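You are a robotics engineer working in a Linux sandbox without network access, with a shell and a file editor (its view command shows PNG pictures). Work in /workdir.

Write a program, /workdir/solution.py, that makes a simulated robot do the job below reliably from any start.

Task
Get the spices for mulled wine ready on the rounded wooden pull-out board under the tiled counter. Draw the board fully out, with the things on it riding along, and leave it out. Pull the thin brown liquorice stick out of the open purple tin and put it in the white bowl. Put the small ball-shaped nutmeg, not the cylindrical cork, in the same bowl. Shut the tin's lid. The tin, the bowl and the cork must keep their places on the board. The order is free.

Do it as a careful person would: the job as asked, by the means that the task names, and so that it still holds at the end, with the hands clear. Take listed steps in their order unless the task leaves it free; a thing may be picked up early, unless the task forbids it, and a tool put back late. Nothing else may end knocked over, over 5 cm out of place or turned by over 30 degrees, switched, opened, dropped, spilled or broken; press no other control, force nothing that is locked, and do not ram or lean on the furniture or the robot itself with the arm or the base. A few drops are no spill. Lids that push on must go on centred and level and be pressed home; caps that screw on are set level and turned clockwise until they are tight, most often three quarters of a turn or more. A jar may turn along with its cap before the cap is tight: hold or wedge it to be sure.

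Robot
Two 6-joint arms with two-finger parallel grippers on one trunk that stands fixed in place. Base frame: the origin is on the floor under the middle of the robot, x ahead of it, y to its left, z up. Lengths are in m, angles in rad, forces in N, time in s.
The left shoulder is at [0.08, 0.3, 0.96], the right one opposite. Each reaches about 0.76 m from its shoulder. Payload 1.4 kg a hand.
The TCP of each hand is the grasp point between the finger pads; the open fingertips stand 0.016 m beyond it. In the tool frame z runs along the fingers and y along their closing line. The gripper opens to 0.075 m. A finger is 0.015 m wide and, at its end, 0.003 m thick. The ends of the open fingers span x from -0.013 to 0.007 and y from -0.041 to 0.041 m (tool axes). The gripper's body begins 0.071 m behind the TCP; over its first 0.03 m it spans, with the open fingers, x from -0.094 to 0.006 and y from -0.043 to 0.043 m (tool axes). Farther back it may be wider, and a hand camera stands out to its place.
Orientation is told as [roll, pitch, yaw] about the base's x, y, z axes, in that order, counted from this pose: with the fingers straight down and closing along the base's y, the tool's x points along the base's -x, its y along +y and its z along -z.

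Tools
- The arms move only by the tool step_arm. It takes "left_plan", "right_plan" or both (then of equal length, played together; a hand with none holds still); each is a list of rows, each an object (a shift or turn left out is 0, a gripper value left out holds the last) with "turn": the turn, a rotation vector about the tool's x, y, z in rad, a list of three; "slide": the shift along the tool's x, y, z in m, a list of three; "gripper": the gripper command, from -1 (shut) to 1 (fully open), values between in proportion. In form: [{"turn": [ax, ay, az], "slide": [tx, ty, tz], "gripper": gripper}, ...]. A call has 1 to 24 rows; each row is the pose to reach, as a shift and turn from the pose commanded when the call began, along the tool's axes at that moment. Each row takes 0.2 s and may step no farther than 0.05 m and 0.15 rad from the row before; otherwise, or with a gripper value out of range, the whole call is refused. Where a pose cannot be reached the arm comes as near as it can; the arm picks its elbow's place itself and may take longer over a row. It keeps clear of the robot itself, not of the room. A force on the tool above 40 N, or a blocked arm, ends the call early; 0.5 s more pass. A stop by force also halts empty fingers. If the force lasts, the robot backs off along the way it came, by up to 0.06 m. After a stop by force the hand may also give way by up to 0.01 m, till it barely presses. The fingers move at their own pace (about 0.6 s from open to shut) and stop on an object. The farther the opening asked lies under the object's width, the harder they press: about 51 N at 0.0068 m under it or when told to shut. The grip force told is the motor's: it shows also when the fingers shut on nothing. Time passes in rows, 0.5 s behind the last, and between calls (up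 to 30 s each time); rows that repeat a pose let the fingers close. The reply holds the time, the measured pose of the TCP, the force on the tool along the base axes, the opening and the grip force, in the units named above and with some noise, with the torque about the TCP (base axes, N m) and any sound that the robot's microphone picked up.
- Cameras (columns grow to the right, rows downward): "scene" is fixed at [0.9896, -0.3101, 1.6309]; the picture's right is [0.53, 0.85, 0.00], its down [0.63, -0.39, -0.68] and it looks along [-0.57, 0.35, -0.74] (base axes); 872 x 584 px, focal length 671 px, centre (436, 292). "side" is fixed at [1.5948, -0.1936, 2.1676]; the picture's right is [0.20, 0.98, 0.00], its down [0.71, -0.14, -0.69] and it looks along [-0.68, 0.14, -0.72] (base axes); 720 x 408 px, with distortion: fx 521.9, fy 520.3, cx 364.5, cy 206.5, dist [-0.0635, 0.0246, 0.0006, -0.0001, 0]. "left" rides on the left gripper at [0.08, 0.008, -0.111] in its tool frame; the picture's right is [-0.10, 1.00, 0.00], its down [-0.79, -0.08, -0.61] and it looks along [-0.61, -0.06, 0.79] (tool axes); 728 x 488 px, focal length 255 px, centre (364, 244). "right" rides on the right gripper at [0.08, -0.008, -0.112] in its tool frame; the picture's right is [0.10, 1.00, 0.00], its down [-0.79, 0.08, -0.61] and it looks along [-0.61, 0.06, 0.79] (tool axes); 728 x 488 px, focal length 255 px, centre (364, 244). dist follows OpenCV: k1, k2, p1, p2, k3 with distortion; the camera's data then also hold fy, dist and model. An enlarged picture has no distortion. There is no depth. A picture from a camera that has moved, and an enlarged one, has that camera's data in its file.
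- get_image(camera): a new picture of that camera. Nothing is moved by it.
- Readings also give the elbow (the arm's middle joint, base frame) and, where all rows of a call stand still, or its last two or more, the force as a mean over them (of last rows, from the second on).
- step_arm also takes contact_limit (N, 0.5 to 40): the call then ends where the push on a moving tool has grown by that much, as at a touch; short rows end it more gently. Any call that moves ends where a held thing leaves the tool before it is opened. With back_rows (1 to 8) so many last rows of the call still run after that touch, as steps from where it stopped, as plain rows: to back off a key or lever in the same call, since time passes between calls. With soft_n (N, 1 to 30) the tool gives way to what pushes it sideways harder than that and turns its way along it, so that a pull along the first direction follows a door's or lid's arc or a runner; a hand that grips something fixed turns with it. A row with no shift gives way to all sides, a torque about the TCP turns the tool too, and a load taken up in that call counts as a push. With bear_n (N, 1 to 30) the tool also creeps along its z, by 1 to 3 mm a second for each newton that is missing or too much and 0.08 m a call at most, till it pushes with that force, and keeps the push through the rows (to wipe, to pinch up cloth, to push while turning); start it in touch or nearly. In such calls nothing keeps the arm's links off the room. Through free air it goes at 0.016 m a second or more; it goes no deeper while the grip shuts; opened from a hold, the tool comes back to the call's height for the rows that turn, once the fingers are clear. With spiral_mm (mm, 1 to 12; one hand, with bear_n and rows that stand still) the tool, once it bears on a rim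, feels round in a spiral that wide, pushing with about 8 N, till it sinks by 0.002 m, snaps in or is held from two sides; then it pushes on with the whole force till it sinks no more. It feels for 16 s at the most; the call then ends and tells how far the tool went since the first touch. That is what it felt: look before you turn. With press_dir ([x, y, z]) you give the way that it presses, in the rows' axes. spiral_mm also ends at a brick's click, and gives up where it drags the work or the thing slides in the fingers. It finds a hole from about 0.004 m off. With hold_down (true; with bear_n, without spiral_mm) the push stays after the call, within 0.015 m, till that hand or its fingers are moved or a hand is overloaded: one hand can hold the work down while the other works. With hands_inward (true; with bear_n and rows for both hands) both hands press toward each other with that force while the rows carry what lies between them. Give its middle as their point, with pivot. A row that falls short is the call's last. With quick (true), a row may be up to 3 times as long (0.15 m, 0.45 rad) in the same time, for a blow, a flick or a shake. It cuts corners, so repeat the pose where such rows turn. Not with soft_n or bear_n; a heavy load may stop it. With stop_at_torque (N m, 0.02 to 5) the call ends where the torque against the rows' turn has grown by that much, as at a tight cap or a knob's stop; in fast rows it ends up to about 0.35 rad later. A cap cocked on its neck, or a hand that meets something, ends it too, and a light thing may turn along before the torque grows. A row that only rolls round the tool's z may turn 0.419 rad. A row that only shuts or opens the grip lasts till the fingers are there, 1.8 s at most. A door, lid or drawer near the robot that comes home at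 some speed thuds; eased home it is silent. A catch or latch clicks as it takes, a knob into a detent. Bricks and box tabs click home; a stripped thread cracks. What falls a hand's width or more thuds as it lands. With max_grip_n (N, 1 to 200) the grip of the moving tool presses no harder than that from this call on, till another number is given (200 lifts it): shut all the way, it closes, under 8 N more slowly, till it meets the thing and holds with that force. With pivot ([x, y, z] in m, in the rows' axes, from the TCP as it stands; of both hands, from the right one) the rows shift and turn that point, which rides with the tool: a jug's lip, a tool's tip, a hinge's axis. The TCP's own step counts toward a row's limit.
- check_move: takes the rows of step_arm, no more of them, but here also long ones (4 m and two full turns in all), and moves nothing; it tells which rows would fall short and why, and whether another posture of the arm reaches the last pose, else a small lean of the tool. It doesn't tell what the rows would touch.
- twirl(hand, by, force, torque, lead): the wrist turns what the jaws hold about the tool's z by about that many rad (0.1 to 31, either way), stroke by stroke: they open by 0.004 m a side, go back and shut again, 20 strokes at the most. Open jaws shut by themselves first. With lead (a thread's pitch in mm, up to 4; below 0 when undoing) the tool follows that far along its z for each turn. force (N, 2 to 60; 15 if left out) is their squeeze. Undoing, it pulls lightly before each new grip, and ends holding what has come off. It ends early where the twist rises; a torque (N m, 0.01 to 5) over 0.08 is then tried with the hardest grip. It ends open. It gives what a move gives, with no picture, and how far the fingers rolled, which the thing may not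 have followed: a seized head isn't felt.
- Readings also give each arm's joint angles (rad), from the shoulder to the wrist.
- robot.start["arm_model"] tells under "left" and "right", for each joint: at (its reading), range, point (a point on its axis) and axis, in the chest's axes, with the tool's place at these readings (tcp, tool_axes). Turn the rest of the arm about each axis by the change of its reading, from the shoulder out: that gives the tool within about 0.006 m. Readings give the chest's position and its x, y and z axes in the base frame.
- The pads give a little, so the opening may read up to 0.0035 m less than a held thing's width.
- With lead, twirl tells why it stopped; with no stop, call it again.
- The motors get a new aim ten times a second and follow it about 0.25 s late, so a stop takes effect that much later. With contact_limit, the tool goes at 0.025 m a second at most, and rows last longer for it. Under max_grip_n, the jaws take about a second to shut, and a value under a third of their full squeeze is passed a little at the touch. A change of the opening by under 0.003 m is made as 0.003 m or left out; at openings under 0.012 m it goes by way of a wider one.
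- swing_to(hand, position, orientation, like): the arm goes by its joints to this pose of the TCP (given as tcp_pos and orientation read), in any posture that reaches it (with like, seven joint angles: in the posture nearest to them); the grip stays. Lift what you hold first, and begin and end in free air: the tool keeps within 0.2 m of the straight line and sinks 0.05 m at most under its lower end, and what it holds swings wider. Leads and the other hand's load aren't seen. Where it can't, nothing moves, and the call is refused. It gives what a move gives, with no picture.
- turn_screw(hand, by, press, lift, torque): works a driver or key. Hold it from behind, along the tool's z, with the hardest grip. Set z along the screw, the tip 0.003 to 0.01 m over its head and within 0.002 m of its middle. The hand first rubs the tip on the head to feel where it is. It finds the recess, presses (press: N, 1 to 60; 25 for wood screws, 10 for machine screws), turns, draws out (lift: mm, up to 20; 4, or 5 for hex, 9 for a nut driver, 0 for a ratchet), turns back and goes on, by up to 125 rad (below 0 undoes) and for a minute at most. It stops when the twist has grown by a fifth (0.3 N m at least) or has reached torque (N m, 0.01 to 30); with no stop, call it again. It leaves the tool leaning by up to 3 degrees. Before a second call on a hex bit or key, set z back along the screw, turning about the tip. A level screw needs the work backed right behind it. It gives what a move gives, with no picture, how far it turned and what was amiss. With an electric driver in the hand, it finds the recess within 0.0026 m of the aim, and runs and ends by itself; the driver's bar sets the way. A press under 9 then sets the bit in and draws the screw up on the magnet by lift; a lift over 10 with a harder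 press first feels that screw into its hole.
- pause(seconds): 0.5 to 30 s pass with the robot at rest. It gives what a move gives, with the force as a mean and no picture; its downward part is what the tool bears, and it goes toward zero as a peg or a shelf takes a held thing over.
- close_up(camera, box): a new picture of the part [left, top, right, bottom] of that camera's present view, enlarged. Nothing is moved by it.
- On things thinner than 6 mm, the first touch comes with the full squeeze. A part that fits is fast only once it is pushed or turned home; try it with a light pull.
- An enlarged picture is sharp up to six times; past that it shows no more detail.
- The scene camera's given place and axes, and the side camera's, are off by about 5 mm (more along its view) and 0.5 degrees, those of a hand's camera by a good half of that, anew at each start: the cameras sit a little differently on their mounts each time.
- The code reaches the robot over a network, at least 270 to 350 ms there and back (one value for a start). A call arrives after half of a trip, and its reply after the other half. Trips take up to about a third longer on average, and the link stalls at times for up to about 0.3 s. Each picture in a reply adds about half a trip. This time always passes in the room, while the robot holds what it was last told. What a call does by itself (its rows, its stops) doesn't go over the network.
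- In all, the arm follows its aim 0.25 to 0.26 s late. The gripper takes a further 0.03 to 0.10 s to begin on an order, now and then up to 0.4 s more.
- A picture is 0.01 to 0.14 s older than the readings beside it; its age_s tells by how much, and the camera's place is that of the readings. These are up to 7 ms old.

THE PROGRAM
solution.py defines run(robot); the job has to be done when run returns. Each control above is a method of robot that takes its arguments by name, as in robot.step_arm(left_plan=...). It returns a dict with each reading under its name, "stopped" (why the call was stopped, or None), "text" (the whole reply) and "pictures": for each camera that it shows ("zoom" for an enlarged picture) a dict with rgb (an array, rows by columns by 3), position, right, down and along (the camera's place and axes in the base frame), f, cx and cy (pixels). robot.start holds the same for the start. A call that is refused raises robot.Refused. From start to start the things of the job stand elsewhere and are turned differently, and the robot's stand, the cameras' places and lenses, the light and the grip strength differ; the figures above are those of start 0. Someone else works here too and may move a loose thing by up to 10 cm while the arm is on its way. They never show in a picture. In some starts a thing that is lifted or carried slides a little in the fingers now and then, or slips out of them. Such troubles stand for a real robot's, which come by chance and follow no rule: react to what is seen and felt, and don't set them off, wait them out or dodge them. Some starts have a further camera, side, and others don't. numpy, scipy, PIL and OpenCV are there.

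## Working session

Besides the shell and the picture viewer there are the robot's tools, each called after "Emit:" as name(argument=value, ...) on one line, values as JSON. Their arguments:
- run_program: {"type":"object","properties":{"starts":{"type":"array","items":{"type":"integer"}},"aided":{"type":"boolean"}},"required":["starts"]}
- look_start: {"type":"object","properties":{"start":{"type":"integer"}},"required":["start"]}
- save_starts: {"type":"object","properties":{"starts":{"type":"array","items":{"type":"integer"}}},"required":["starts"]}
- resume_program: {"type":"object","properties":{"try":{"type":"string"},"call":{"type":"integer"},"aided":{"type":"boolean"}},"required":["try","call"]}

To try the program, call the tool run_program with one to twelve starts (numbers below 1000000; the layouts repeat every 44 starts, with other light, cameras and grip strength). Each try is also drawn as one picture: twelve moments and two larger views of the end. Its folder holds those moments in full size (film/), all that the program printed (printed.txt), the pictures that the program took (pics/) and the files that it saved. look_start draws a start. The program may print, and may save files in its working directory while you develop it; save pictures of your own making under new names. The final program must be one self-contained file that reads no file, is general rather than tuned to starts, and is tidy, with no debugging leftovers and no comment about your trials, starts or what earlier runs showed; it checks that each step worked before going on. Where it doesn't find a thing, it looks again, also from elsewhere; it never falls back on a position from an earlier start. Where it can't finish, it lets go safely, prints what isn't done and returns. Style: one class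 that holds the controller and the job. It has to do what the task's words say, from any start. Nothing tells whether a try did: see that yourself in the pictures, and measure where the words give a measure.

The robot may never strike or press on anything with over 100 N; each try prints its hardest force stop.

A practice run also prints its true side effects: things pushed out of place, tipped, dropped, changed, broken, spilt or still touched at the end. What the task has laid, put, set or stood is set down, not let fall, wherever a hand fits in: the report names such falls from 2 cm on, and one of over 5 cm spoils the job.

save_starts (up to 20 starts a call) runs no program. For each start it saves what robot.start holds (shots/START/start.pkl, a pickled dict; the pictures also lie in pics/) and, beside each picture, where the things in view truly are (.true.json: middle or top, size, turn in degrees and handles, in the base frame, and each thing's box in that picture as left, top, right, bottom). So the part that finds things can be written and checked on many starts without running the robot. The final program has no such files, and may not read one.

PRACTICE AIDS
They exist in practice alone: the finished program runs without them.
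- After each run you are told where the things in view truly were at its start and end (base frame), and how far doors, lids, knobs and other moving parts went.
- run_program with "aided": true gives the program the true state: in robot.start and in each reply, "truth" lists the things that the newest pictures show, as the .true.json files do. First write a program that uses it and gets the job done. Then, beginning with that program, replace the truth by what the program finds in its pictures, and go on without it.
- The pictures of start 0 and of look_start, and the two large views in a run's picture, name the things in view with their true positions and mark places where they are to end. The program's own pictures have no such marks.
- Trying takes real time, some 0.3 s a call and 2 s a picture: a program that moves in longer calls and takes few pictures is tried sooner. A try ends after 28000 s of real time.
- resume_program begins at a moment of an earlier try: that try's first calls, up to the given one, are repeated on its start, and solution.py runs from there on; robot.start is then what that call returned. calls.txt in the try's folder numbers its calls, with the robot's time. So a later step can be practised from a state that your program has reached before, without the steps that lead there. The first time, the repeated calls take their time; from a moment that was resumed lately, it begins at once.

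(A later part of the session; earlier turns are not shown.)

```bash
cd /workdir; sed -n 450,880p solution.py
```

```text
        bonus -= 0.1 * norm((frames[:, :3, 3] - centre)[:, :2], axis=1)
        for other in set(self.things) - {name}:
            gap = self.thing_distance(other, apply(frames, self.spine(name))).min(1) - CAPSULES[name][1]
            bonus += np.minimum(gap - 0.006, 0)
        merit, k = self.choose(hand, routes, bonus, 2 * CAPSULES[name][1] + 0.012)
        return (merit, None, None) if k is None else (merit, routes[k], frames[k])

    def prospect(self, hand, name, frame, where, urge):
        """The merit of a hand's best grip on a thing, and its route.

        A grip that doesn't lead on to the bowl loses urge; a bowl that is far off needs well tilted fingers.
        """
        plans = []
        for tilts in (TILTS, TILTS[TILTS > 0.55]):
            merit, route = self.plan_grasp(hand, name, frame, where, tilts)
            stranded = route is not None and self.plan_into_bowl(hand, name, frame, route[-1])[0] < 0.004
            plans.append((merit - urge * stranded, route))
            if not stranded:
                break
        return max(plans, key=lambda plan: plan[0])

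    def plan_relay(self, hand, name, frame, tool):
        """A free spot on the board where this hand can set a thing down, best one from which it gets to the bowl."""
        spots = apply(self.frames["board"], grid(np.arange(-0.12, 0.26, 0.02), np.arange(-0.28, 0.28, 0.02), [0.025]))
        hands = sorted(HANDS, key=lambda arm: norm(self.base(arm) - self.frames["bowl"][:3, 3]))
        urge = 0.012 * (1 + self.relays[name]) ** 2
        reach = norm((spots - self.base(hand))[:, :2], axis=1)
        spots = spots[(self.distance(spots) > 0.024) & (self.inside_edge(spots) > 0.035) & (reach < 0.68)]
        spots = spots[box_distance(apply(inv(self.frames["tin"]), spots), 0, [*TIN_HALF, 1]) > 0]
        spots = spots[norm(spots - self.frames["bowl"][:3, 3], axis=1) > BOWL_RADIUS + 0.02]
        frames, routes, bonus = self.set_downs(name, frame, tool, "board", spots)
        spines = apply(frames, self.spine(name))
        bonus -= np.interp(self.inside_edge(spines).min(1), (0, 0.02, 0.05), (0.01 + urge, 0.009, 0))
        bonus += np.minimum(np.min([self.distance(spines + rise * Z) for rise in (0.015, 0.055)], (0, 2)) - 0.02, 0)
        bonus -= np.interp(norm((frames[:, :3, 3] - self.base(hands[0]))[:, :2], axis=1), (0.5, 0.68), (0, 0.8 * urge))
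        best = (-np.inf, None, None)
        for _ in range(8):
            merit, k = self.choose(hand, routes, bonus, OPENINGS[name], 0.02)
            if k is None or merit < best[0]:
                break
            lid, self.lid, onward = self.lid, 0.0, -0.04 - urge
            for arm in hands:
                if onward < 0.01:
                    onward = max(onward, self.prospect(arm, name, frames[k], "board", urge)[0])
            self.lid = lid
            merit += min(onward - 0.01, 0)
            best = max(best, (merit, routes[k], frames[k]), key=lambda choice: choice[0])
            far = norm(apply(frames, self.spine(name)) - spines[k], axis=-1).max(1) > 0.04
            frames, routes, bonus, spines = frames[far], routes[far], bonus[far], spines[far]
        return best

    # Motion

    def strides(self, hand, paths):
        """The length of each step along paths of joint angles, in which turns and the joints' own ways count."""
        tools = self.chain(hand, paths)[0]
        steps = inv(tools[..., :-1, :, :]) @ tools[..., 1:, :, :]
        return np.maximum.reduce([norm(steps[..., :3, 3], axis=-1), 0.25 * norm(turn_vector(steps), axis=-1),
                                  0.25 * np.abs(np.diff(paths, axis=-2)).max(-1)])

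    def subdivide(self, hand, path, pace):
        """The way from the arm's present joint angles along a path, in even steps no longer than pace."""
        path = resample(np.vstack([self.joints(hand), path]), np.ones(len(path)), 8 * len(path) + 32)
        strides = self.strides(hand, path)
        return resample(path, strides, int(strides.sum() / pace) + 1)

    def play(self, hand, path, pace):
        """Moves the arm along a path in short stretches, each of which makes up for the lag of the one before.

        It goes on after a stop that the arm's strain accounts for.
        """
        path, stops = self.subdivide(hand, path, pace)[1:], 0
        while len(path):
            count = int(np.ceil(len(path) / np.ceil(len(path) / 8)))
            tools = self.chain(hand, self.subdivide(hand, path[:count], pace)[:25], False)[0]
            moves = inv(tools[0]) @ tools[1:]
            self.step(hand, [{"slide": move[:3, 3].tolist(), "turn": turn_vector(move).tolist()} for move in moves])
            if self.state["stopped"]:
                stops += 1
                if stops > 2 or strain(self.joints(hand)) < 0.1:
                    raise RuntimeError(f"the {hand} arm was stopped: {self.state['stopped']}")
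                count = np.argmin(norm(path[:count] - self.joints(hand), axis=1))
            path = path[count:]

    def step(self, hand, rows, **options):
        self.state = self.robot.step_arm(**{hand + "_plan": rows}, **options)

    def grip(self, hand, opening, force=200):
        for _ in range(3):
            self.step(hand, [{"gripper": 2 * opening / FULLY_OPEN - 1}], max_grip_n=force)
            if not self.state["stopped"]:
                return
        raise RuntimeError(f"the {hand} fingers were stopped: {self.state['stopped']}")

    def slide(self, hand, *tools, pace=0.012):
        """Moves the tool through these poses in straight lines."""
        path = [self.tool(hand)]
        for tool in tools:
            move = inv(path[-1]) @ tool
            share = np.linspace(0, 1, int(norm(move[:3, 3]) / 0.02) + 2)[1:]
            path.extend(path[-1] @ pose(np.outer(share, move[:3, 3])) @ turn(turn_vector(move), share))
        path = np.array(path[1:])
        joints = self.solve(hand, path, self.joints(hand))[0]
        if norm((self.chain(hand, joints)[0] - path)[:, :3, 3], axis=1).max() > 0.02:
            raise RuntimeError(f"the {hand} arm doesn't reach that far")
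        self.play(hand, joints, pace)

    def press(self, hand, force):
        """Lets the tool sink till it bears on what is under it."""
        self.step(hand, [{"slide": [0, 0, 0]}] * 10, bear_n=force, press_dir=(-self.tool(hand)[2, :3]).tolist())

    def settle(self, hand, tool, within=0.002):
        """Makes up for the arm's lag till the tool is at this pose; its height counts less."""
        for _ in range(3):
            now = self.tool(hand)
            if norm((tool - now)[:3, 3] * [1, 1, 0.4]) < within and norm(turn_vector(inv(now) @ tool)) < 0.03:
                break
            self.slide(hand, tool)

    def creep(self, hand, start, end):
        """Takes the tool along a line in short steps, each of which makes up for the lag of the one before."""
        way = (end - start)[:3, 3]
        self.settle(hand, start, 0.003)
        for share in np.linspace(0, 1, int(norm(way) / 0.012) + 2)[1:]:
            self.slide(hand, pose(share * way) @ start)

    def travel(self, hand, goal):
        """Takes the arm to these joint angles on a short curve that keeps clear; a load stays over the board."""
        start, share = self.joints(hand), np.linspace(0, 1, 41)[:, None]
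        line = start + share * (goal - start)
        bends = np.hstack([3 * share * (1 - share) ** 2, 3 * share ** 2 * (1 - share)])
        margin = 0.045 if self.error[hand].any() else 0.06
        low, high = self.limits(hand)
        best = np.zeros((2, 6))
        for spread in (0,) + (0.4, 0.3, 0.2, 0.14, 0.1, 0.07, 0.05, 0.03) * 4:
            noise = spread * self.random.normal(size=(40 if spread else 1, 2, 6)) * [0.7, 1, 1.3, 1.5, 1, 0.7]
            tries = best + noise * (self.random.random(noise.shape) < 0.6)
            tries[0] = best
            curves = np.clip(line + bends @ tries, low, high)
            strides = self.strides(hand, curves)
            paths = np.array([resample(curve, lengths, 28) for curve, lengths in zip(curves, strides)])
            gaps, places = self.clearance(hand, paths, self.opening(hand)), self.chain(hand, paths)[0][..., :3, 3]
            toll = 1 + 20 * np.maximum(1 - gaps / margin, 0) ** 2 + 500 * np.maximum(0.01 - gaps, 0) + 5 * strain(paths)
            if self.held:
                toll += 20 * np.maximum(0.04 - self.inside_edge(places), 0)
            cost = toll.mean(1) * strides.sum(1) + 0.5 * norm(np.diff(places, axis=1), axis=2).sum(1)
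            k = np.argmin(cost + 0.01 * norm(tries, axis=2).sum(1))
            best, gap, ends = tries[k], gaps[k].min(), gaps[k, [0, -1]].min()
            if gap >= margin if spread == 0 else spread == 0.03 and gap > 0.9 * min(margin, ends):
                break
        path = self.subdivide(hand, curves[k, 1:], 0.008)
        if self.clearance(hand, path, self.opening(hand)).min() < min(0.01, ends - 0.002):
            raise RuntimeError(f"no clear path for the {hand} arm")
        self.play(hand, path[1:], 0.014 if self.held else 0.028)
        if norm((self.tool(hand) - self.chain(hand, goal)[0])[:3, 3]) > 0.035:
            raise RuntimeError(f"the {hand} arm is held up")

    def approach(self, hand, tool):
        """Brings the tool to a pose in free air, after the other arm has made room."""
        if self.working != hand:
            self.park()
        self.working = hand
        goal, slack = self.solve(hand, tool, REACHING)
        if slack < -0.02:
            raise RuntimeError(f"the {hand} hand can't get there")
        self.travel(hand, goal)
        self.settle(hand, tool, 0.004)

    def park(self):
        if self.working:
            self.travel(self.working, PARKED)
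        self.working = None

    # Seeing

    def align(self, view, edges, twists, spread):
        """Moves an outline along twists till it lies on the picture's edges.

        Gives the shift along each twist, its covariance, and how many points lie on an edge and are in sight.
        """
        points, normals, hues = edges
        motion = twists[:, :3] + np.cross(twists[:, 3:], points[:, None])
        stiffness, root = inv(spread), np.linalg.cholesky(spread)

        def pixels(shifts):
            return project(view, points + np.tensordot(shifts, motion, (-1, 1)))

        shift = np.zeros(len(twists))
        for scale, reach in ((1, 14), (0.7, 12), (0.4, 9), (0.2, 6), (0.1, 4)):
            tries = np.vstack([shift, 0 * shift, shift + scale * self.random.normal(size=(400, len(shift))) @ root.T])
            merit = np.clip(contrast(view, pixels(tries), normals, hues, reach)[0], -0.1, 0.35).sum(1)
            shift = tries[np.argmax(merit - 0.1 * (tries @ stiffness * tries).sum(1))]
        for reach in (10, 6, 4, 3, 2, 2):
            at, offsets = pixels(shift), np.arange(-2 * reach, 2 * reach + 1)
            slopes = ((pixels(shift + 1e-4 * np.eye(len(shift))) - at) * normals).sum(-1) / 1e-4
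            drop, seen = contrast(view, at + offsets[:, None, None] * normals, normals, hues, 1.5 + reach / 4)
            weight, seen = np.maximum(drop, 0) ** 3, seen[2 * reach]
            peak = offsets[(weight * np.exp(-0.5 * (offsets / reach) ** 2)[:, None]).argmax(0)]
            weight *= np.abs(offsets[:, None] - peak) <= 3
            miss = offsets @ weight / (weight.sum(0) + 1e-9)
            trust = np.minimum(weight.max(0) / 0.25 ** 3, 1) * seen
            for _ in range(5):
                pull = slopes * trust / (1 + (2 * miss / reach) ** 2) ** 2 / (3 * reach)
                firmness = pull @ slopes.T + stiffness
                change = np.linalg.solve(firmness, pull @ miss - stiffness @ shift)
                shift, miss = shift + change, miss - change @ slopes
        return shift, inv(firmness), ((np.abs(miss) < 2.5) & (trust > 0.2)).sum(), max(seen.sum(), 60)

    def edges(self, view, *names):
        """The outline of the named things, where no other thing hides it."""
        parts = [(part, HUES[name]) for name in names for part in self.parts(name)]
        away = {name: norm((frame - view["frame"])[:2, 3]) for name, frame in self.frames.items() if name in VESSELS}
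        others = [name for name in away if name not in names and away[name] < away.get(names[0], np.inf)]
        if "counter" in self.frames and "counter" not in names:
            if "board" in names or (inv(self.frames["counter"]) @ view["frame"])[0, 3] < 0:
                others.append("counter")
        edges = outline(view, *zip(*parts), self.parts(*others))
        if names[0] in ("board", "counter"):
            front = apply(inv(self.frames[names[0]]), edges[0])[:, 0] > (0.02 if names[0] == "board" else -0.001)
            edges = [column[front] for column in edges]
        return edges

    def fit(self, view, name, guesses, spread, least=0.45):
        """Finds where a modelled thing stands, starting from each guess; spread is in its x, y and yaw."""
        known, fits = dict(self.frames), []
        for guess in guesses:
            self.frames[name] = guess
            twists = np.array([[*guess[:3, 0], 0, 0, 0], [*guess[:3, 1], 0, 0, 0], [*np.cross(guess[:3, 3], Z), *Z]])
            (x, y, yaw), _, hits, seen = self.align(view, self.edges(view, name), twists, np.diag(spread) ** 2)
            fits.append((hits, hits > least * seen, guess @ pose([x, y, 0]) @ turn(Z, yaw)))
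        _, found, frame = max(fits, key=lambda fit: fit[:2])
        self.frames = {**known, name: frame} if found else known
        return found

    def seek(self, view, name):
        """Looks for a vessel round its old place, for it may have been moved."""
        guesses = self.frames[name] @ pose(np.vstack([0 * X, lathe([(0.04, 0), (0.08, 0)], 8)]))
        if name == "tin":
            guesses = (guesses[:, None] @ turn(Z, [0, -0.45, 0.45])).reshape(-1, 4, 4)
        return self.fit(view, name, guesses, (0.02, 0.02, 0.15 if name == "tin" else 0.001), 0.55)

    def picture(self, camera, around=None):
        """A view from a camera where it is believed to be; a fixed one is enlarged round the given points."""
        if camera in HANDS or around is None:
            view = make_view(self.robot.get_image(camera=camera)["pictures"][camera])
        else:
            whole = make_view(self.robot.start["pictures"][camera])
            pixels, size = project(whole, around), whole["clear"].shape[::-1]
            low, high = np.clip([pixels.min(0) - 10, pixels.max(0) + 10], 0, size)
            half = max(*(high - low) / size, 0.2) * np.array(size) / 2
            middle = np.clip((low + high) / 2, half, size - half)
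            box = [int(value) for value in (*(middle - half), *(middle + half))]
            view = make_view(self.robot.close_up(camera=camera, box=box)["pictures"]["zoom"])
        view["frame"] = view["frame"] @ pose(self.camera_shift[camera])
        if camera in HANDS:
            view["frame"] = self.tool(camera) @ inv(self.chain(camera, self.joints(camera), False)[0]) @ view["frame"]
        for hand in HANDS:
            blocks, links = self.arm_parts(hand)
            own = [*blocks[:4], np.vstack(blocks[4:7])]
            view["clear"] &= ~(cover(view, own, 3) if hand == camera else cover(view, blocks + links, 8))
        return view

    def look(self, camera, around=None):
        """A view that agrees with the models, or None. The scene camera moves the models, the others follow."""
        view = self.picture(camera, np.vstack(self.parts("tin", "bowl")) if around is None else around)
        if camera == "scene":
            for name, yaw in (("tin", 0.05), ("bowl", 0.001)):
                if not self.fit(view, name, [self.frames[name]], (0.012, 0.012, yaw), 0.55):
                    self.seek(view, name)
            return view
        if camera in HANDS:
            before, points, axes = self.chain(camera, self.joints(camera))
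            twists = -np.vstack([np.c_[np.cross(points, axes), axes], np.eye(6)[:3]])
            spread = self.doubt[camera] + np.diag(JOINT_PLAY ** 2)
        else:
            twists, spread = -np.c_[view["frame"][:3, :3].T, np.zeros((3, 3))], 0.02 ** 2 * np.eye(3)
        shift, doubt, hits, seen = self.align(view, self.edges(view, "tin", "bowl"), twists, spread)
        view["matched"] = hits > 0.55 * seen
        if view["matched"] and camera in HANDS:
            self.error[camera], self.doubt[camera] = self.error[camera] + shift, doubt
            view["frame"] = self.tool(camera) @ inv(before) @ view["frame"]
        elif view["matched"]:
            self.camera_shift[camera] += shift
            view["frame"] = view["frame"] @ pose(shift)
        return view if view["matched"] or camera in HANDS else None

    def peer(self, hand, target, side=0.0):
        """Takes a hand's camera to where it sees a point well."""
        toward = target - self.base(hand)
        swing, tilt, away = grid(np.linspace(-1.2, 1.2, 13), np.linspace(0.3, 1.1, 9), np.linspace(0.13, 0.25, 5)).T
        axes = pointing(np.arctan2(toward[1], toward[0]) + swing, tilt)
        tools = pose(target) @ axes @ pose(-0.02 * X - np.outer(away, Z))
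        bonus = -0.02 * np.abs(swing - side) - 0.02 * np.abs(tilt - 0.55) - 0.1 * away
        k = self.choose(hand, tools[:, None], bonus, self.opening(hand), 0.055, False)[1]
        if k is None:
            raise RuntimeError(f"the {hand} hand finds no place to look from")
        self.approach(hand, tools[k])

    def calibrate(self, hand):
        """Before a hand starts to work, it looks at the tin till its views match the models."""
        count = 2 if not self.error[hand].any() else int(self.working != hand)
        for side in (0.0, 0.5, -0.5, 0.25, -0.25, 0.8):
            if count:
                self.peer(hand, self.frames["tin"][:3, 3] + 0.04 * Z, side)
                count -= self.look(hand)["matched"]
        if count:
            self.park()
            self.look("scene")
            raise RuntimeError(f"the {hand} camera doesn't make out the tin")
        if "nutmeg" not in self.things:
            self.spot("nutmeg", [hand])

    def centre_camera(self, hand):
        """Finds from the fingers in its picture how a hand's camera sits on its mount."""
        view = make_view(self.robot.start["pictures"][hand])
        tool = self.chain(hand, self.joints(hand), False)[0]
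        edges = outline(view, [apply(tool, block) for block in finger_blocks(self.opening(hand))[:4]], [GREY] * 4)
        sides = apply(inv(tool), edges[0])[:, 2] > FINGER[2][0] + 0.002
        twists, spread = -np.c_[view["frame"][:3, :3].T, np.zeros((3, 3))], np.diag([0.003, 0.003, 0.005]) ** 2
        shift, _, hits, seen = self.align(view, [column[sides] for column in edges], twists, spread)
        self.camera_shift[hand] = shift * (hits > 0.2 * seen)

    def surface(self, view, where, name):
        """The pixels in which the tin's floor or lid, the bowl's inside or the board could show this thing."""
        shown, _, *lid = self.parts(where, "tin")
        hiding = self.parts("tin", "bowl", "counter") if where == "board" else lid
        hiding.append(swell(apply(self.lid_frame(), CLASP), 0.008))
        top = shown[:, 2].max()
        hidden = ~cover(view, [shown[shown[:, 2] > top - 0.001]]) | cover(view, hiding)
        for other, frame in self.things.items():
            if other != name and self.whereabouts[other] == where:
                halo = CAPSULES[other][1] * (3.5 if where == "board" else 1.3)
                hidden |= cover(view, [swell(apply(frame, self.spine(other)), halo)])
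        if where == "board":
            hidden |= view["hues"][PURPLE] > 0.25
        above = view["frame"][2, 3] > top + 0.015
        return view["clear"] & (cv2.dilate(np.uint8(hidden), np.ones((5, 5))) == 0) & above

    @staticmethod
    def evidence(view, shades, surface, frames, half, radius):
        """How sharply a ball's or a rod's outline shows at each of these frames: -0.4 to 0.6, 0 where hidden."""
        ends = (np.arange(12 if radius > 0.008 else 4) + 0.5) * np.pi / (6 if radius > 0.008 else 2)
        sides = grid(np.linspace(-1, 1, int(half / 0.0025) + 2)[1:-1], (-np.pi / 2, np.pi / 2))
        along, angle = np.vstack([np.c_[np.sign(np.cos(ends)), ends], sides]).T[:, None, :, None]
        centre, axis = frames[:, None, :3, 3], frames[:, None, :3, 0]
        ray = unit(centre - view["frame"][:3, 3])
        across = unit(np.cross(axis, ray))
        lengthwise, sidewise = np.cos(angle) * np.cross(ray, across), np.sin(angle) * across
        if half > radius / 2:
            squash = np.abs((ray * axis).sum(-1, keepdims=True))
            rim = centre + (half + radius) * along * axis + radius * (squash * lengthwise + sidewise)
        else:
            rim = centre + radius * (lengthwise + sidewise)
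        pixels = np.linspace(*(project(view, rim + off * (lengthwise + sidewise)) for off in (-0.005, 0.005)), 6)
        profiles = np.array([sample(shade, pixels) for shade in shades])
        steps = profiles[:, 2:] - profiles[:, :-2] - 0.35 * np.maximum(profiles[:, -1:] - profiles[:, :1], 0)
        steps = np.clip(steps, 0, 1).max(0) * np.array([0.85, 1, 1, 0.85])[:, None, None]
        return ((steps.max(0) - 0.4) * sample(surface, pixels[[0, -2]]).all(0)).mean(1)

    def search(self, view, name, where, near=None):
        """The best evidence for a thing on one surface, or close to a frame there, and its frame."""
        half, radius = CAPSULES[name]
        if near is not None:
            spots = near[:3, 3] + grid(*[np.arange(-0.015, 0.016, 0.003)] * 2, [0])
        elif where == "board":
            spots = apply(self.frames["board"], grid(np.arange(-0.15, 0.28, 0.004), np.arange(-0.32, 0.32, 0.004), [0]))
            spots = spots[(self.inside_edge(spots) > 0) & (apply(inv(self.frames["counter"]), spots)[:, 0] > 0.02)]
        else:
            reach = TIN_HALF - radius if where == "tin" else (0.03, 0.03)
            spots = apply(self.frames[where], grid(*(np.arange(-r, r, 0.003) for r in reach), [0]))
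        shades = [view["logs"] @ np.float32(cue) for cue in BACKDROPS[where]]
        surface = self.surface(view, where, name)

        def rate(tries, half):
            frames = pose(tries[:, :3]) @ turn(Z, tries[:, 3]) @ turn(Y, np.pi / 2 * (name == "cork"))
            frames[:, 2, 3] = self.rest_height(name, where, frames)
            return self.evidence(view, shades, surface, frames, half, radius), frames

        spots = np.c_[spots, np.zeros(len(spots))]
        spots = spots[np.argsort(-rate(spots, 0.0 if name == "stick" else half)[0])[:300]]
        tries = np.vstack([spots + [0, 0, 0, k * np.pi / 20] for k in range(20 if name == "stick" else 1)])
        best = tries[np.argmax(rate(tries, half)[0])]
        for scale in (1, 1, 0.5):
            steps = scale * self.random.normal(size=(400, 4)) * [0.002 + half / 4, 0.002, 0, 0.06 * (name == "stick")]
            tries = best + steps @ turn(Z, best[3]).T
            best = tries[np.argsort(-rate(tries, half)[0])[:25]].mean(0)
        score, frames = rate(best[None], half)
        return score[0], frames[0]

    def recognise(self, view, name, lenience=0.0):
        """Tells whether a thing shows in a view. Its place is noted, or forgotten if that is seen to be empty."""
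        searches, in_sight = [], 1
        if name in self.things:
            known, where = self.things[name], self.whereabouts[name]
            pixels = project(view, swell(apply(known, self.spine(name)), 1.3 * CAPSULES[name][1]))
            in_sight = sample(self.surface(view, where, name), pixels).mean()
            searches.append((where, known, (NEEDED[name][where] - KNOWN) * max(in_sight, 0.7)))
        if in_sight > 0.5:
            lifted = name in self.laid
            less = {"tin": KNOWN * (name == "stick" and not lifted), "board": lenience,
                    "bowl": KNOWN if self.laid.get(name) == "bowl" else lenience}
            searches += [(where, None, needed - less[where]) for where, needed in NEEDED[name].items()
                         if where != "bowl" or lifted]
        finds = []
        for where, near, needed in searches:
            score, frame = self.search(view, name, where, near)
            if score > needed and not (where == "board" and self.mistakable(view, name, frame, score)):
                finds.append((score - needed, frame, where))
        if finds:
            _, self.things[name], self.whereabouts[name] = max(finds, key=lambda find: find[0])
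        elif in_sight > 0.85:
            self.things.pop(name, None)
        return bool(finds)

    def forget(self, name):
        """Forgets where a thing and all those outside the bowl lie, so that they are sought anew."""
        self.things = {other: frame for other, frame in self.things.items()
                       if other != name and self.whereabouts[other] == "bowl"}

    def mistakable(self, view, name, frame, score):
        """Whether a find may as well be another thing: a cork seen from straight above, a ball that fits a cork."""
        if name == "cork":
            return unit((view["frame"] - frame)[:3, 3])[2] > 0.975
        return name == "nutmeg" and self.search(view, "cork", "board", frame)[0] > score - 0.1

    def spot(self, name, cameras, lenience=0.0):
        """Looks for a thing with these cameras as they stand, and for the cork till that is found.

        From the fixed cameras' height the cork can look like a ball, so they seek the nutmeg only beside it.
        """
        for camera in cameras:
```

```bash
cd /workdir; sed -n 880,1295p solution.py
```

```text
        for camera in cameras:
            anywhere = name not in self.things or "cork" not in self.things or self.whereabouts[name] == "board"
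            around = np.vstack(self.parts("tin", "bowl", *["board"] * anywhere))
            view = self.look(camera, around[apply(inv(self.frames["counter"]), around)[:, 0] > 0])
            if view is None:
                continue
            cork_known = "cork" in self.things or self.recognise(view, "cork")
            if (cork_known or name == "stick" or camera in HANDS) and self.recognise(view, name, lenience):
                return True
        return False

    def locate(self, name):
        """Finds a thing: as the cameras stand, then with the arms out of the way, then from close by.

        The more views have failed, the less evidence will do.
        """
        if self.working and name in self.things and self.spot(name, [self.working]):
            return
        self.park()
        if self.spot(name, self.fixed_cameras):
            return
        tin = self.frames["tin"]
        likely = self.things[name][:3, 3] if name in self.things else tin[:3, 3] + 0.1 * tin[:3, 0] * (name == "nutmeg")
        targets = likely, tin[:3, 3], self.frames["bowl"][:3, 3]
        for failed, (target, hand, side) in enumerate(product(targets, HANDS, (0.0, 0.6, -0.6))):
            self.peer(hand, target, side)
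            if self.spot(name, [hand], min(0.015 * failed, KNOWN)):
                return
        self.forget(name)
        raise RuntimeError(f"the {name} is nowhere to be seen")

    def find_vessels(self, camera):
        """Finds the tin by its colour, and the bowl round it."""
        self.frames = {}
        view = self.picture(camera, grid((0.2, 0.9), (-0.6, 0.6), [BOARD_TOP]))
        purple = np.uint8((view["hues"][PURPLE] > 0.25) & view["clear"])
        _, _, sizes, centres = cv2.connectedComponentsWithStats(purple)
        if len(sizes) < 2:
            return False
        eye = view["frame"][:3, 3]
        ray = view["frame"][:3, :3] @ np.append(centres[1 + sizes[1:, -1].argmax()] - view["centre"], view["f"])
        middle = eye + ray * (BOARD_TOP + 0.06 - eye[2]) / ray[2] - 0.06 * Z
        view = self.picture(camera, middle + lathe([(0.35, 0)]))
        around = pose(middle) @ turn(Z, np.arange(18) * np.pi / 9)
        found = (self.fit(view, "tin", around @ pose(-0.02 * X), (0.02, 0.02, 0.2), 0.35)
                 and self.fit(view, "bowl", around @ pose(0.22 * X), (0.06, 0.06, 0.001), 0.35))
        if found:
            self.range_camera(camera)
        return found

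    def range_camera(self, camera):
        """Finds from the vessels' sizes in its picture how far a fixed camera is off along its view."""
        view = self.picture(camera, np.vstack(self.parts(*VESSELS)))
        for name in VESSELS:
            ray = unit(self.frames[name][:3, 3] + 0.04 * Z - view["frame"][:3, 3])
            twists = np.c_[[X, Y, ray], np.zeros((3, 3))]
            farther = self.align(view, self.edges(view, name), twists, np.diag([0.01, 0.01, 0.02]) ** 2)[0][2]
            self.camera_shift[camera] -= farther / len(VESSELS) * ray @ view["frame"][:3, :3]

    def find_counter(self, camera):
        """Finds the counter's edge behind the tin."""
        view = self.look(camera, apply(self.frames["tin"], lathe([(0.4, 0)])))
        guesses = self.frames["tin"] @ pose(np.outer(np.arange(-0.2, -0.07, 0.03), X))
        return view is not None and self.fit(view, "counter", guesses, (0.02, 0.001, 0.02))

    def find_board(self, camera, side):
        """Finds the board's edge round the vessels. Till then the arms reckon with a board that is well out."""
        middle = (self.frames["tin"] + self.frames["bowl"])[:3, 3] / 2
        across = apply(inv(self.frames["counter"]), middle)[0, 1] + np.linspace(-0.15, 0.15, 7)
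        guesses = self.frames["counter"] @ pose(grid((0.04, 0.1, 0.16), across, [0]))
        self.frames["board"] = guesses[len(guesses) // 2]
        if camera in HANDS:
            self.peer(camera, middle + self.frames["tin"][:3, :3] @ [0.1, 0, 0.05], side)
        view = self.look(camera, middle + lathe([(0.4, 0)]))
        return view is not None and view["matched"] and self.fit(view, "board", guesses, (0.03, 0.03, 0.001), 0.5)

    def survey(self):
        """Takes the arms aside, and finds the vessels, the counter and the board, each with any camera that can."""
        self.park()
        for hand in HANDS:
            self.play(hand, [PARKED], 0.028)
        if not all(any(map(find, self.fixed_cameras)) for find in (self.find_vessels, self.find_counter)):
            return False
        viewpoints = *product(self.fixed_cameras, [0.0]), *product(HANDS, (0.0, -0.6))
        found = any(self.find_board(camera, side) for camera, side in viewpoints)
        self.park()
        self.look("scene")
        self.places = {name: inv(self.frames["board"]) @ self.frames[name] for name in VESSELS}
        return found

    # The job

    def pull(self, hand, outward, room):
        """Pulls at the board in short steps. Gives how far the hand came and whether it met the stop."""
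        start, moved = self.tool(hand)[:3, 3], [0.0, 0.0]
        for asked in np.arange(0.01, room + 0.1, 0.01):
            slide = self.tool(hand)[:3, :3].T @ outward * 0.01
            self.step(hand, [{"slide": (slide * share).tolist()} for share in (0.5, 1)])
            moved.append((self.tool(hand)[:3, 3] - start) @ outward)
            if self.opening(hand) < BOARD_THICKNESS / 2:
                break
            if self.state["stopped"] or asked - moved[-1] > 0.05:
                return moved[-1], moved[-1] > room - 0.04
            if moved[-1] > room - 0.04 and asked > 0.025 and moved[-1] - moved[-3] < 0.01:
                return moved[-1], True
        return moved[-1], False

    def draw_board(self):
        """Tells whether the board is at its stop; if not, pinches its edge and pulls it there."""
        if self.drawn is not None:
            self.park()
            self.look("scene")
            back = (self.drawn - self.travels()).min()
            if back < 0.006:
                return True
            self.frames["board"], self.drawn = self.frames["board"] @ pose(-back * X), None
        hand, board = "right", self.frames["board"]
        outward, room = board[:3, 0], BOARD_OUT - (inv(self.frames["counter"]) @ board)[0, 3]
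        self.spot("nutmeg", self.fixed_cameras)
        self.calibrate(hand)
        angle, swing, tilt, side = np.radians(grid(range(-30, 61, 5), range(-30, 31, 10), (0, 6, 12), (-90, 90))).T
        rim = np.c_[np.cos(angle), np.sin(angle)]
        normal = unit(np.c_[rim / BOARD_FRONT, 0 * angle])
        inside = np.c_[rim * BOARD_FRONT, 0 * angle - BOARD_THICKNESS / 2] - 0.022 * normal
        heading = np.arctan2(-normal[:, 1], -normal[:, 0]) + swing
        grips = pose(inside) @ pointing(heading, np.pi / 2 - tilt) @ turn(Z, side)
        shifts = np.stack([0.07 * normal, 0 * normal, 0 * normal + (room + 0.02) * X, 0.06 * normal + room * X], 1)
        routes = board @ pose(shifts) @ grips[:, None]
        bonus = -0.015 * tilt - 0.005 * np.abs(swing) - 0.003 * np.abs(angle - 0.35)
        k = self.choose(hand, routes, bonus, FULLY_OPEN, 0.02, False)[1]
        if k is None:
            raise RuntimeError("the board's edge is out of reach")
        self.grip(hand, FULLY_OPEN)
        self.approach(hand, routes[k, 0])
        self.creep(hand, routes[k, 0], routes[k, 1])
        self.grip(hand, 0.0)
        moved, at_stop = self.pull(hand, outward, room)
        self.slide(hand, pose(-0.012 * outward * at_stop) @ self.tool(hand))
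        self.grip(hand, FULLY_OPEN)
        self.slide(hand, pose(board[:3, :3] @ shifts[k, 0]) @ self.tool(hand))
        if self.ride(moved * outward) @ outward > moved - 0.02 and at_stop:
            self.drawn = self.travels()
        return self.drawn is not None

    def travels(self):
        """How far the tin and the bowl are from the counter's edge."""
        return np.array([(inv(self.frames["counter"]) @ self.frames[name])[0, 3] for name in VESSELS])

    def ride(self, guess):
        """Measures how far the board has carried its things, and moves their models along."""
        tin, corners = self.frames["tin"], np.vstack(self.parts("tin", "bowl"))
        view = self.picture("scene", np.vstack([corners, corners + guess]))
        bowl = self.frames.pop("bowl")
        if not self.fit(view, "tin", pose(np.outer([1, 0.7, 0.35, 0], guess)) @ tin, (0.02, 0.008, 0.03)):
            self.frames["tin"] = pose(guess) @ tin
        shift = (self.frames["tin"] - tin)[:3, 3]
        self.frames.update(bowl=pose(shift) @ bowl, board=pose(shift) @ self.frames["board"])
        self.things = {name: pose(shift) @ frame for name, frame in self.things.items()}
        self.fit(view, "bowl", [self.frames["bowl"]], (0.01, 0.01, 0.001))
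        return shift

    def plan_pick(self, hand, name):
        return self.prospect(hand, name, self.things[name], self.whereabouts[name], 0.006 * (1 + self.relays[name]))

    def hover(self, hand, name):
        """Brings the hand over a thing and looks at it again, till it lies as planned. Gives the way down."""
        where = self.whereabouts[name]
        for _ in range(4):
            planned = self.things[name]
            route = self.plan_pick(hand, name)[1]
            if route is None:
                break
            self.approach(hand, route[0])
            self.spot(name, [hand] + self.fixed_cameras)
            if name not in self.things or self.whereabouts[name] != where:
                break
            move = inv(planned) @ self.things[name]
            if norm(move[:3, 3] * [0.4 if name == "stick" else 1, 1, 1]) < 0.008 and abs(move[1, 0]) < 0.15:
                return pose((self.things[name] - planned)[:3, 3]) @ route
        raise RuntimeError(f"the {name} isn't where the {hand} hand can take it")

    def misaim(self, hand, name, height):
        """The level shift that brings a ball to the pads' middle, if it is clearly seen to lie well off it.

        The fingertips stand beside the ball, which tells the tool's true height. The tin may be right behind it.
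        """
        view, tool = self.picture(hand), self.tool(hand)
        frames = pose(grid(*[np.arange(-0.015, 0.016, 0.001)] * 2, [tool[2, 3] - height])) @ self.things[name]
        shades = [view["logs"] @ np.float32(cue) for cue in BACKDROPS["board"] + BACKDROPS["tin"]]
        scores = self.evidence(view, shades, view["clear"], frames, *CAPSULES[name])
        miss = (inv(tool) @ frames[scores > scores.max() - 0.02].mean(0))[:2, 3] - PAD_MIDDLE
        off = scores.max() > NEEDED[name]["tin"] and (np.abs(miss) > PAD_LEEWAY).any()
        return np.append(np.linalg.solve(tool[:2, :2].T, miss), 0) * off

    def straddle(self, hand, name, route):
        """Sets the fingertips down on both sides of a thing, till it lies well between them. Gives the way taken."""
        for last in (name == "stick", False, False, True):
            self.settle(hand, route[0])
            self.slide(hand, route[2])
            self.settle(hand, route[2], 0.0015)
            self.slide(hand, pose(0.005 * Z) @ route[3], pace=0.006)
            self.press(hand, 2)
            shift = 0 * X if last else self.misaim(hand, name, route[3, 2, 3])
            if not shift.any():
                return route
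            route, self.things[name] = pose(shift) @ route, pose(shift) @ self.things[name]

    def pick(self, name):
        """Grips a thing with the better hand and lifts it."""
        plans = {hand: self.plan_pick(hand, name) for hand in HANDS}
        hand = max(HANDS, key=lambda arm: plans[arm][0])
        if plans[hand][1] is None:
            self.forget(name)
            raise RuntimeError(f"no hand can get at the {name}")
        self.calibrate(hand)
        self.grip(hand, OPENINGS[name])
        route = self.straddle(hand, name, self.hover(hand, name))
        self.grip(hand, 0.0, 25)
        self.held = name, inv(route[3]) @ self.things.pop(name)
        self.check_hold(hand)
        self.laid[name] = None
        self.slide(hand, route[0] @ inv(route[3]) @ self.tool(hand))
        self.settle(hand, route[0], 0.005)

    def check_hold(self, hand):
        name = self.held[0]
        if not 0.8 < self.opening(hand) / CAPSULES[name][1] < 3:
            self.held = None
            raise RuntimeError(f"the {hand} hand doesn't hold the {name}")

    def arrive(self, hand, tool):
        """Brings the tool to a pose over the board, and makes sure that the bowl still stands where it stood."""
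        bowl = self.frames["bowl"]
        self.approach(hand, tool)
        self.look("scene")
        if norm((self.frames["bowl"] - bowl)[:3, 3]) > 0.015:
            raise RuntimeError("the bowl has been moved")
        self.look(hand)
        self.settle(hand, tool, 0.003)

    def put_down(self, hand):
        """Sets the held thing down in the bowl or, if that is out of reach, on the board for another grip."""
        self.check_hold(hand)
        (name, grasp), tool = self.held, self.tool(hand)
        merit, route, frame = self.plan_into_bowl(hand, name, tool @ grasp, tool)
        where = "bowl" if merit > (-0.006 if hand == "right" else 0.0) else "board"
        if where == "board":
            _, route, frame = self.plan_relay(hand, name, tool @ grasp, tool)
        if route is None:
            raise RuntimeError(f"no place to set the {name} down")
        self.arrive(hand, route[0])
        self.check_hold(hand)
        self.slide(hand, route[2])
        self.slide(hand, route[3], pace=0.006)
        self.settle(hand, route[3], 0.004)
        self.check_hold(hand)
        self.grip(hand, self.opening(hand) + 0.014)
        self.held, self.things[name] = None, frame
        self.whereabouts[name] = self.laid[name] = where
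        self.relays[name] += where == "board"
        self.slide(hand, route[0])

    def bring(self, name, *goals):
        """Tells whether a thing is seen on one of these surfaces; if not, moves it on."""
        if not self.held:
            self.locate(name)
            if self.whereabouts[name] in goals:
                return True
            if self.bowl_way().any():
                self.persist(2, self.keep_bowl)
            self.pick(name)
        self.put_down(self.working)
        return False

    def see_lid(self):
        """Finds the tin anew, and the angle at which its lid's outline shows best. Tells whether it shows at all."""
        tin, lid = self.frames["tin"], self.lid
        view = self.picture("scene", apply(tin, rounded_box(TIN_HALF + 0.05, (0, 0.17))))
        for widely, angles in ((False, (0, 15, 30, 50, 70, 90, 110)), (True, (0, 110))):
            fits = [(0, lid, tin)]
            for self.lid in np.radians(angles):
                self.frames["tin"] = tin
                if self.seek(view, "tin") if widely else self.fit(view, "tin", [tin], (0.012, 0.012, 0.08)):
                    points, normals, hues = self.edges(view, "tin")
                    drop, seen = contrast(view, project(view, points), normals, hues, 3)
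                    merit = (np.clip(drop, 0, 0.3) - 0.13)[seen].sum() * (1.3 if self.lid == lid else 1)
                    fits.append((merit, self.lid, self.frames["tin"]))
            merit, self.lid, self.frames["tin"] = max(fits, key=lambda fit: fit[0])
            if merit > 0:
                return True
        return False

    def shut_lid(self):
        """Tells whether the lid is seen to be shut; if not, guides it down with the shut fingers."""
        self.park()
        seen = self.see_lid()
        if self.lid == 0:
            return seen
        lid = self.lid
        arc = turn(Y, np.linspace(lid, 0, 9)) @ pose([-0.075, 0, LID_THICKNESS + 0.003])
        tips = (self.frames["tin"] @ pose(HINGE) @ arc)[:, :3, 3]
        tips = np.vstack([tips[0] + 0.04 * self.lid_frame()[:3, 2], tips])
        swing, tilt = grid(np.linspace(-0.6, 0.6, 9), np.radians([48, 55, 62, 69])).T
        axes = pose(axes=self.frames["tin"][:3, :3]) @ pointing(np.pi + swing, tilt) @ pose(-0.016 * Z)
        routes, bonus = pose(tips) @ axes[:, None], -0.005 * np.abs(swing) - 0.01 * np.abs(tilt - 0.96)
        self.lid = 0.0
        hand, k = self.choose_hand(routes[:, :-1], bonus, 0.0)
        self.lid = lid
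        if k is None:
            raise RuntimeError("the lid is out of reach")
        self.calibrate(hand)
        self.grip(hand, 0.0)
        self.approach(hand, routes[k, 0])
        self.slide(hand, *routes[k, 1:], pace=0.008)
        self.press(hand, 3)
        self.lid = 0.0
        self.slide(hand, pose(0.07 * Z) @ self.tool(hand))
        return False

    def bowl_way(self):
        """The shift that takes the bowl back to its place on the board; none while it stands about there."""
        tin_way, way = ((self.frames["board"] @ self.places[name] - self.frames[name])[:3, 3] for name in VESSELS)
        return way * (min(norm(way), norm(way - tin_way)) > 0.035)

    def keep_bowl(self):
        """Tells whether the bowl is seen in its place on the board; if not, pinches its rim and slides it back."""
        self.park()
        self.look("scene")
        way = self.bowl_way()
        if not way.any():
            return True
        angle, side, tilt = np.radians(grid(range(0, 360, 15), (-90, 90), range(0, 51, 10))).T
        rim = pose(self.frames["bowl"][:3, 3]) @ turn(Z, angle) @ pose(BOWL_PINCH) @ turn(Y, BOWL_FLARE)
        above, tools = rim @ pose(0.05 * Z) @ pointing(side, tilt), rim @ pointing(side, tilt)
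        routes = np.stack([above, tools, pose(way) @ tools, pose(way) @ above], 1)
        hand, k = self.choose_hand(routes, 0.005 * np.abs(tools[:, :3, 1] @ unit(way)) - 0.005 * tilt, OPENINGS["bowl"])
        if k is None:
            raise RuntimeError("the bowl's rim is out of reach")
        self.calibrate(hand)
        self.grip(hand, OPENINGS["bowl"])
        self.arrive(hand, routes[k, 0])
        self.creep(hand, routes[k, 0], routes[k, 1])
        self.grip(hand, 0.0, 25)
        self.creep(hand, self.tool(hand), pose(way) @ self.tool(hand))
        self.grip(hand, OPENINGS["bowl"])
        self.frames["bowl"] = pose(way) @ self.frames["bowl"]
        self.things.update({name: pose(way) @ frame for name, frame in self.things.items()
                            if self.whereabouts[name] == "bowl"})
        self.slide(hand, routes[k, 3])
        return False

    def back_off(self):
        """Draws an empty working hand back from whatever it has met."""
        hand = self.working
        if self.held and self.opening(hand) < 0.8 * CAPSULES[self.held[0]][1]:
            self.held = None
        if hand and not self.held:
            self.grip(hand, min(self.opening(hand) + 0.02, FULLY_OPEN))
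            self.step(hand, [{"slide": [0, 0, -0.01 * row]} for row in range(1, 6)])

    def let_go(self):
        """Lowers a thing that is still held till it touches, and opens the hand."""
        if self.held:
            hand = self.working
            down, height = -self.tool(hand)[2, :3], self.tool(hand)[2, 3] - BOARD_TOP - 0.012
            rows = [{"slide": (down * depth).tolist()} for depth in np.linspace(0, height, 24)]
            self.step(hand, rows, contact_limit=15)
            self.held = None
            self.back_off()

    def withdraw(self):
        """Takes the hands clear, and tells whether the tin and the bowl have kept their places on the board."""
        self.park()
        self.look("scene")
        moves = [inv(self.frames["board"] @ place) @ self.frames[name] for name, place in self.places.items()]
        return all(norm(move[:3, 3]) < 0.05 and norm(turn_vector(move)) < 0.5 for move in moves)

    def persist(self, tries, step, *arguments):
        """Repeats a step till it tells that it is done, or has met the same trouble three times."""
        troubles = []
        for _ in range(tries):
            try:
                if step(*arguments):
                    return True
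            except (RuntimeError, self.robot.Refused) as trouble:
                print(trouble)
                self.back_off()
                troubles.append(str(trouble))
                if troubles.count(str(trouble)) == 3:
                    break
        self.let_go()
        return False

    def run(self):
        """Goes through the job twice: the second round finds that each part still holds, or mends it."""
        for hand in HANDS:
            self.centre_camera(hand)
        if not self.persist(3, self.survey):
            print("Nothing done: the tin, the bowl, the counter or the board was not found.")
            return
        done = {"lid shut": False}
        for _ in range(2):
            done["board out"] = self.persist(4, self.draw_board)
            self.persist(3, self.keep_bowl)
            if self.persist(8, self.bring, "stick", "board", "bowl"):
                done["lid shut"] = self.persist(5, self.shut_lid)
            for name in ("nutmeg", "stick"):
                done[f"{name} in the bowl"] = self.persist(8, self.bring, name, "bowl")
                done[f"{name} set down there, not let fall"] = self.laid.get(name) == "bowl"
        done["hands clear, tin and bowl in place"] = self.persist(3, self.withdraw)
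        missing = [goal for goal, reached in done.items() if not reached]
        print("Not done: " + "; ".join(missing) if missing else "Done.")


def run(robot):
    Job(robot).run()
```

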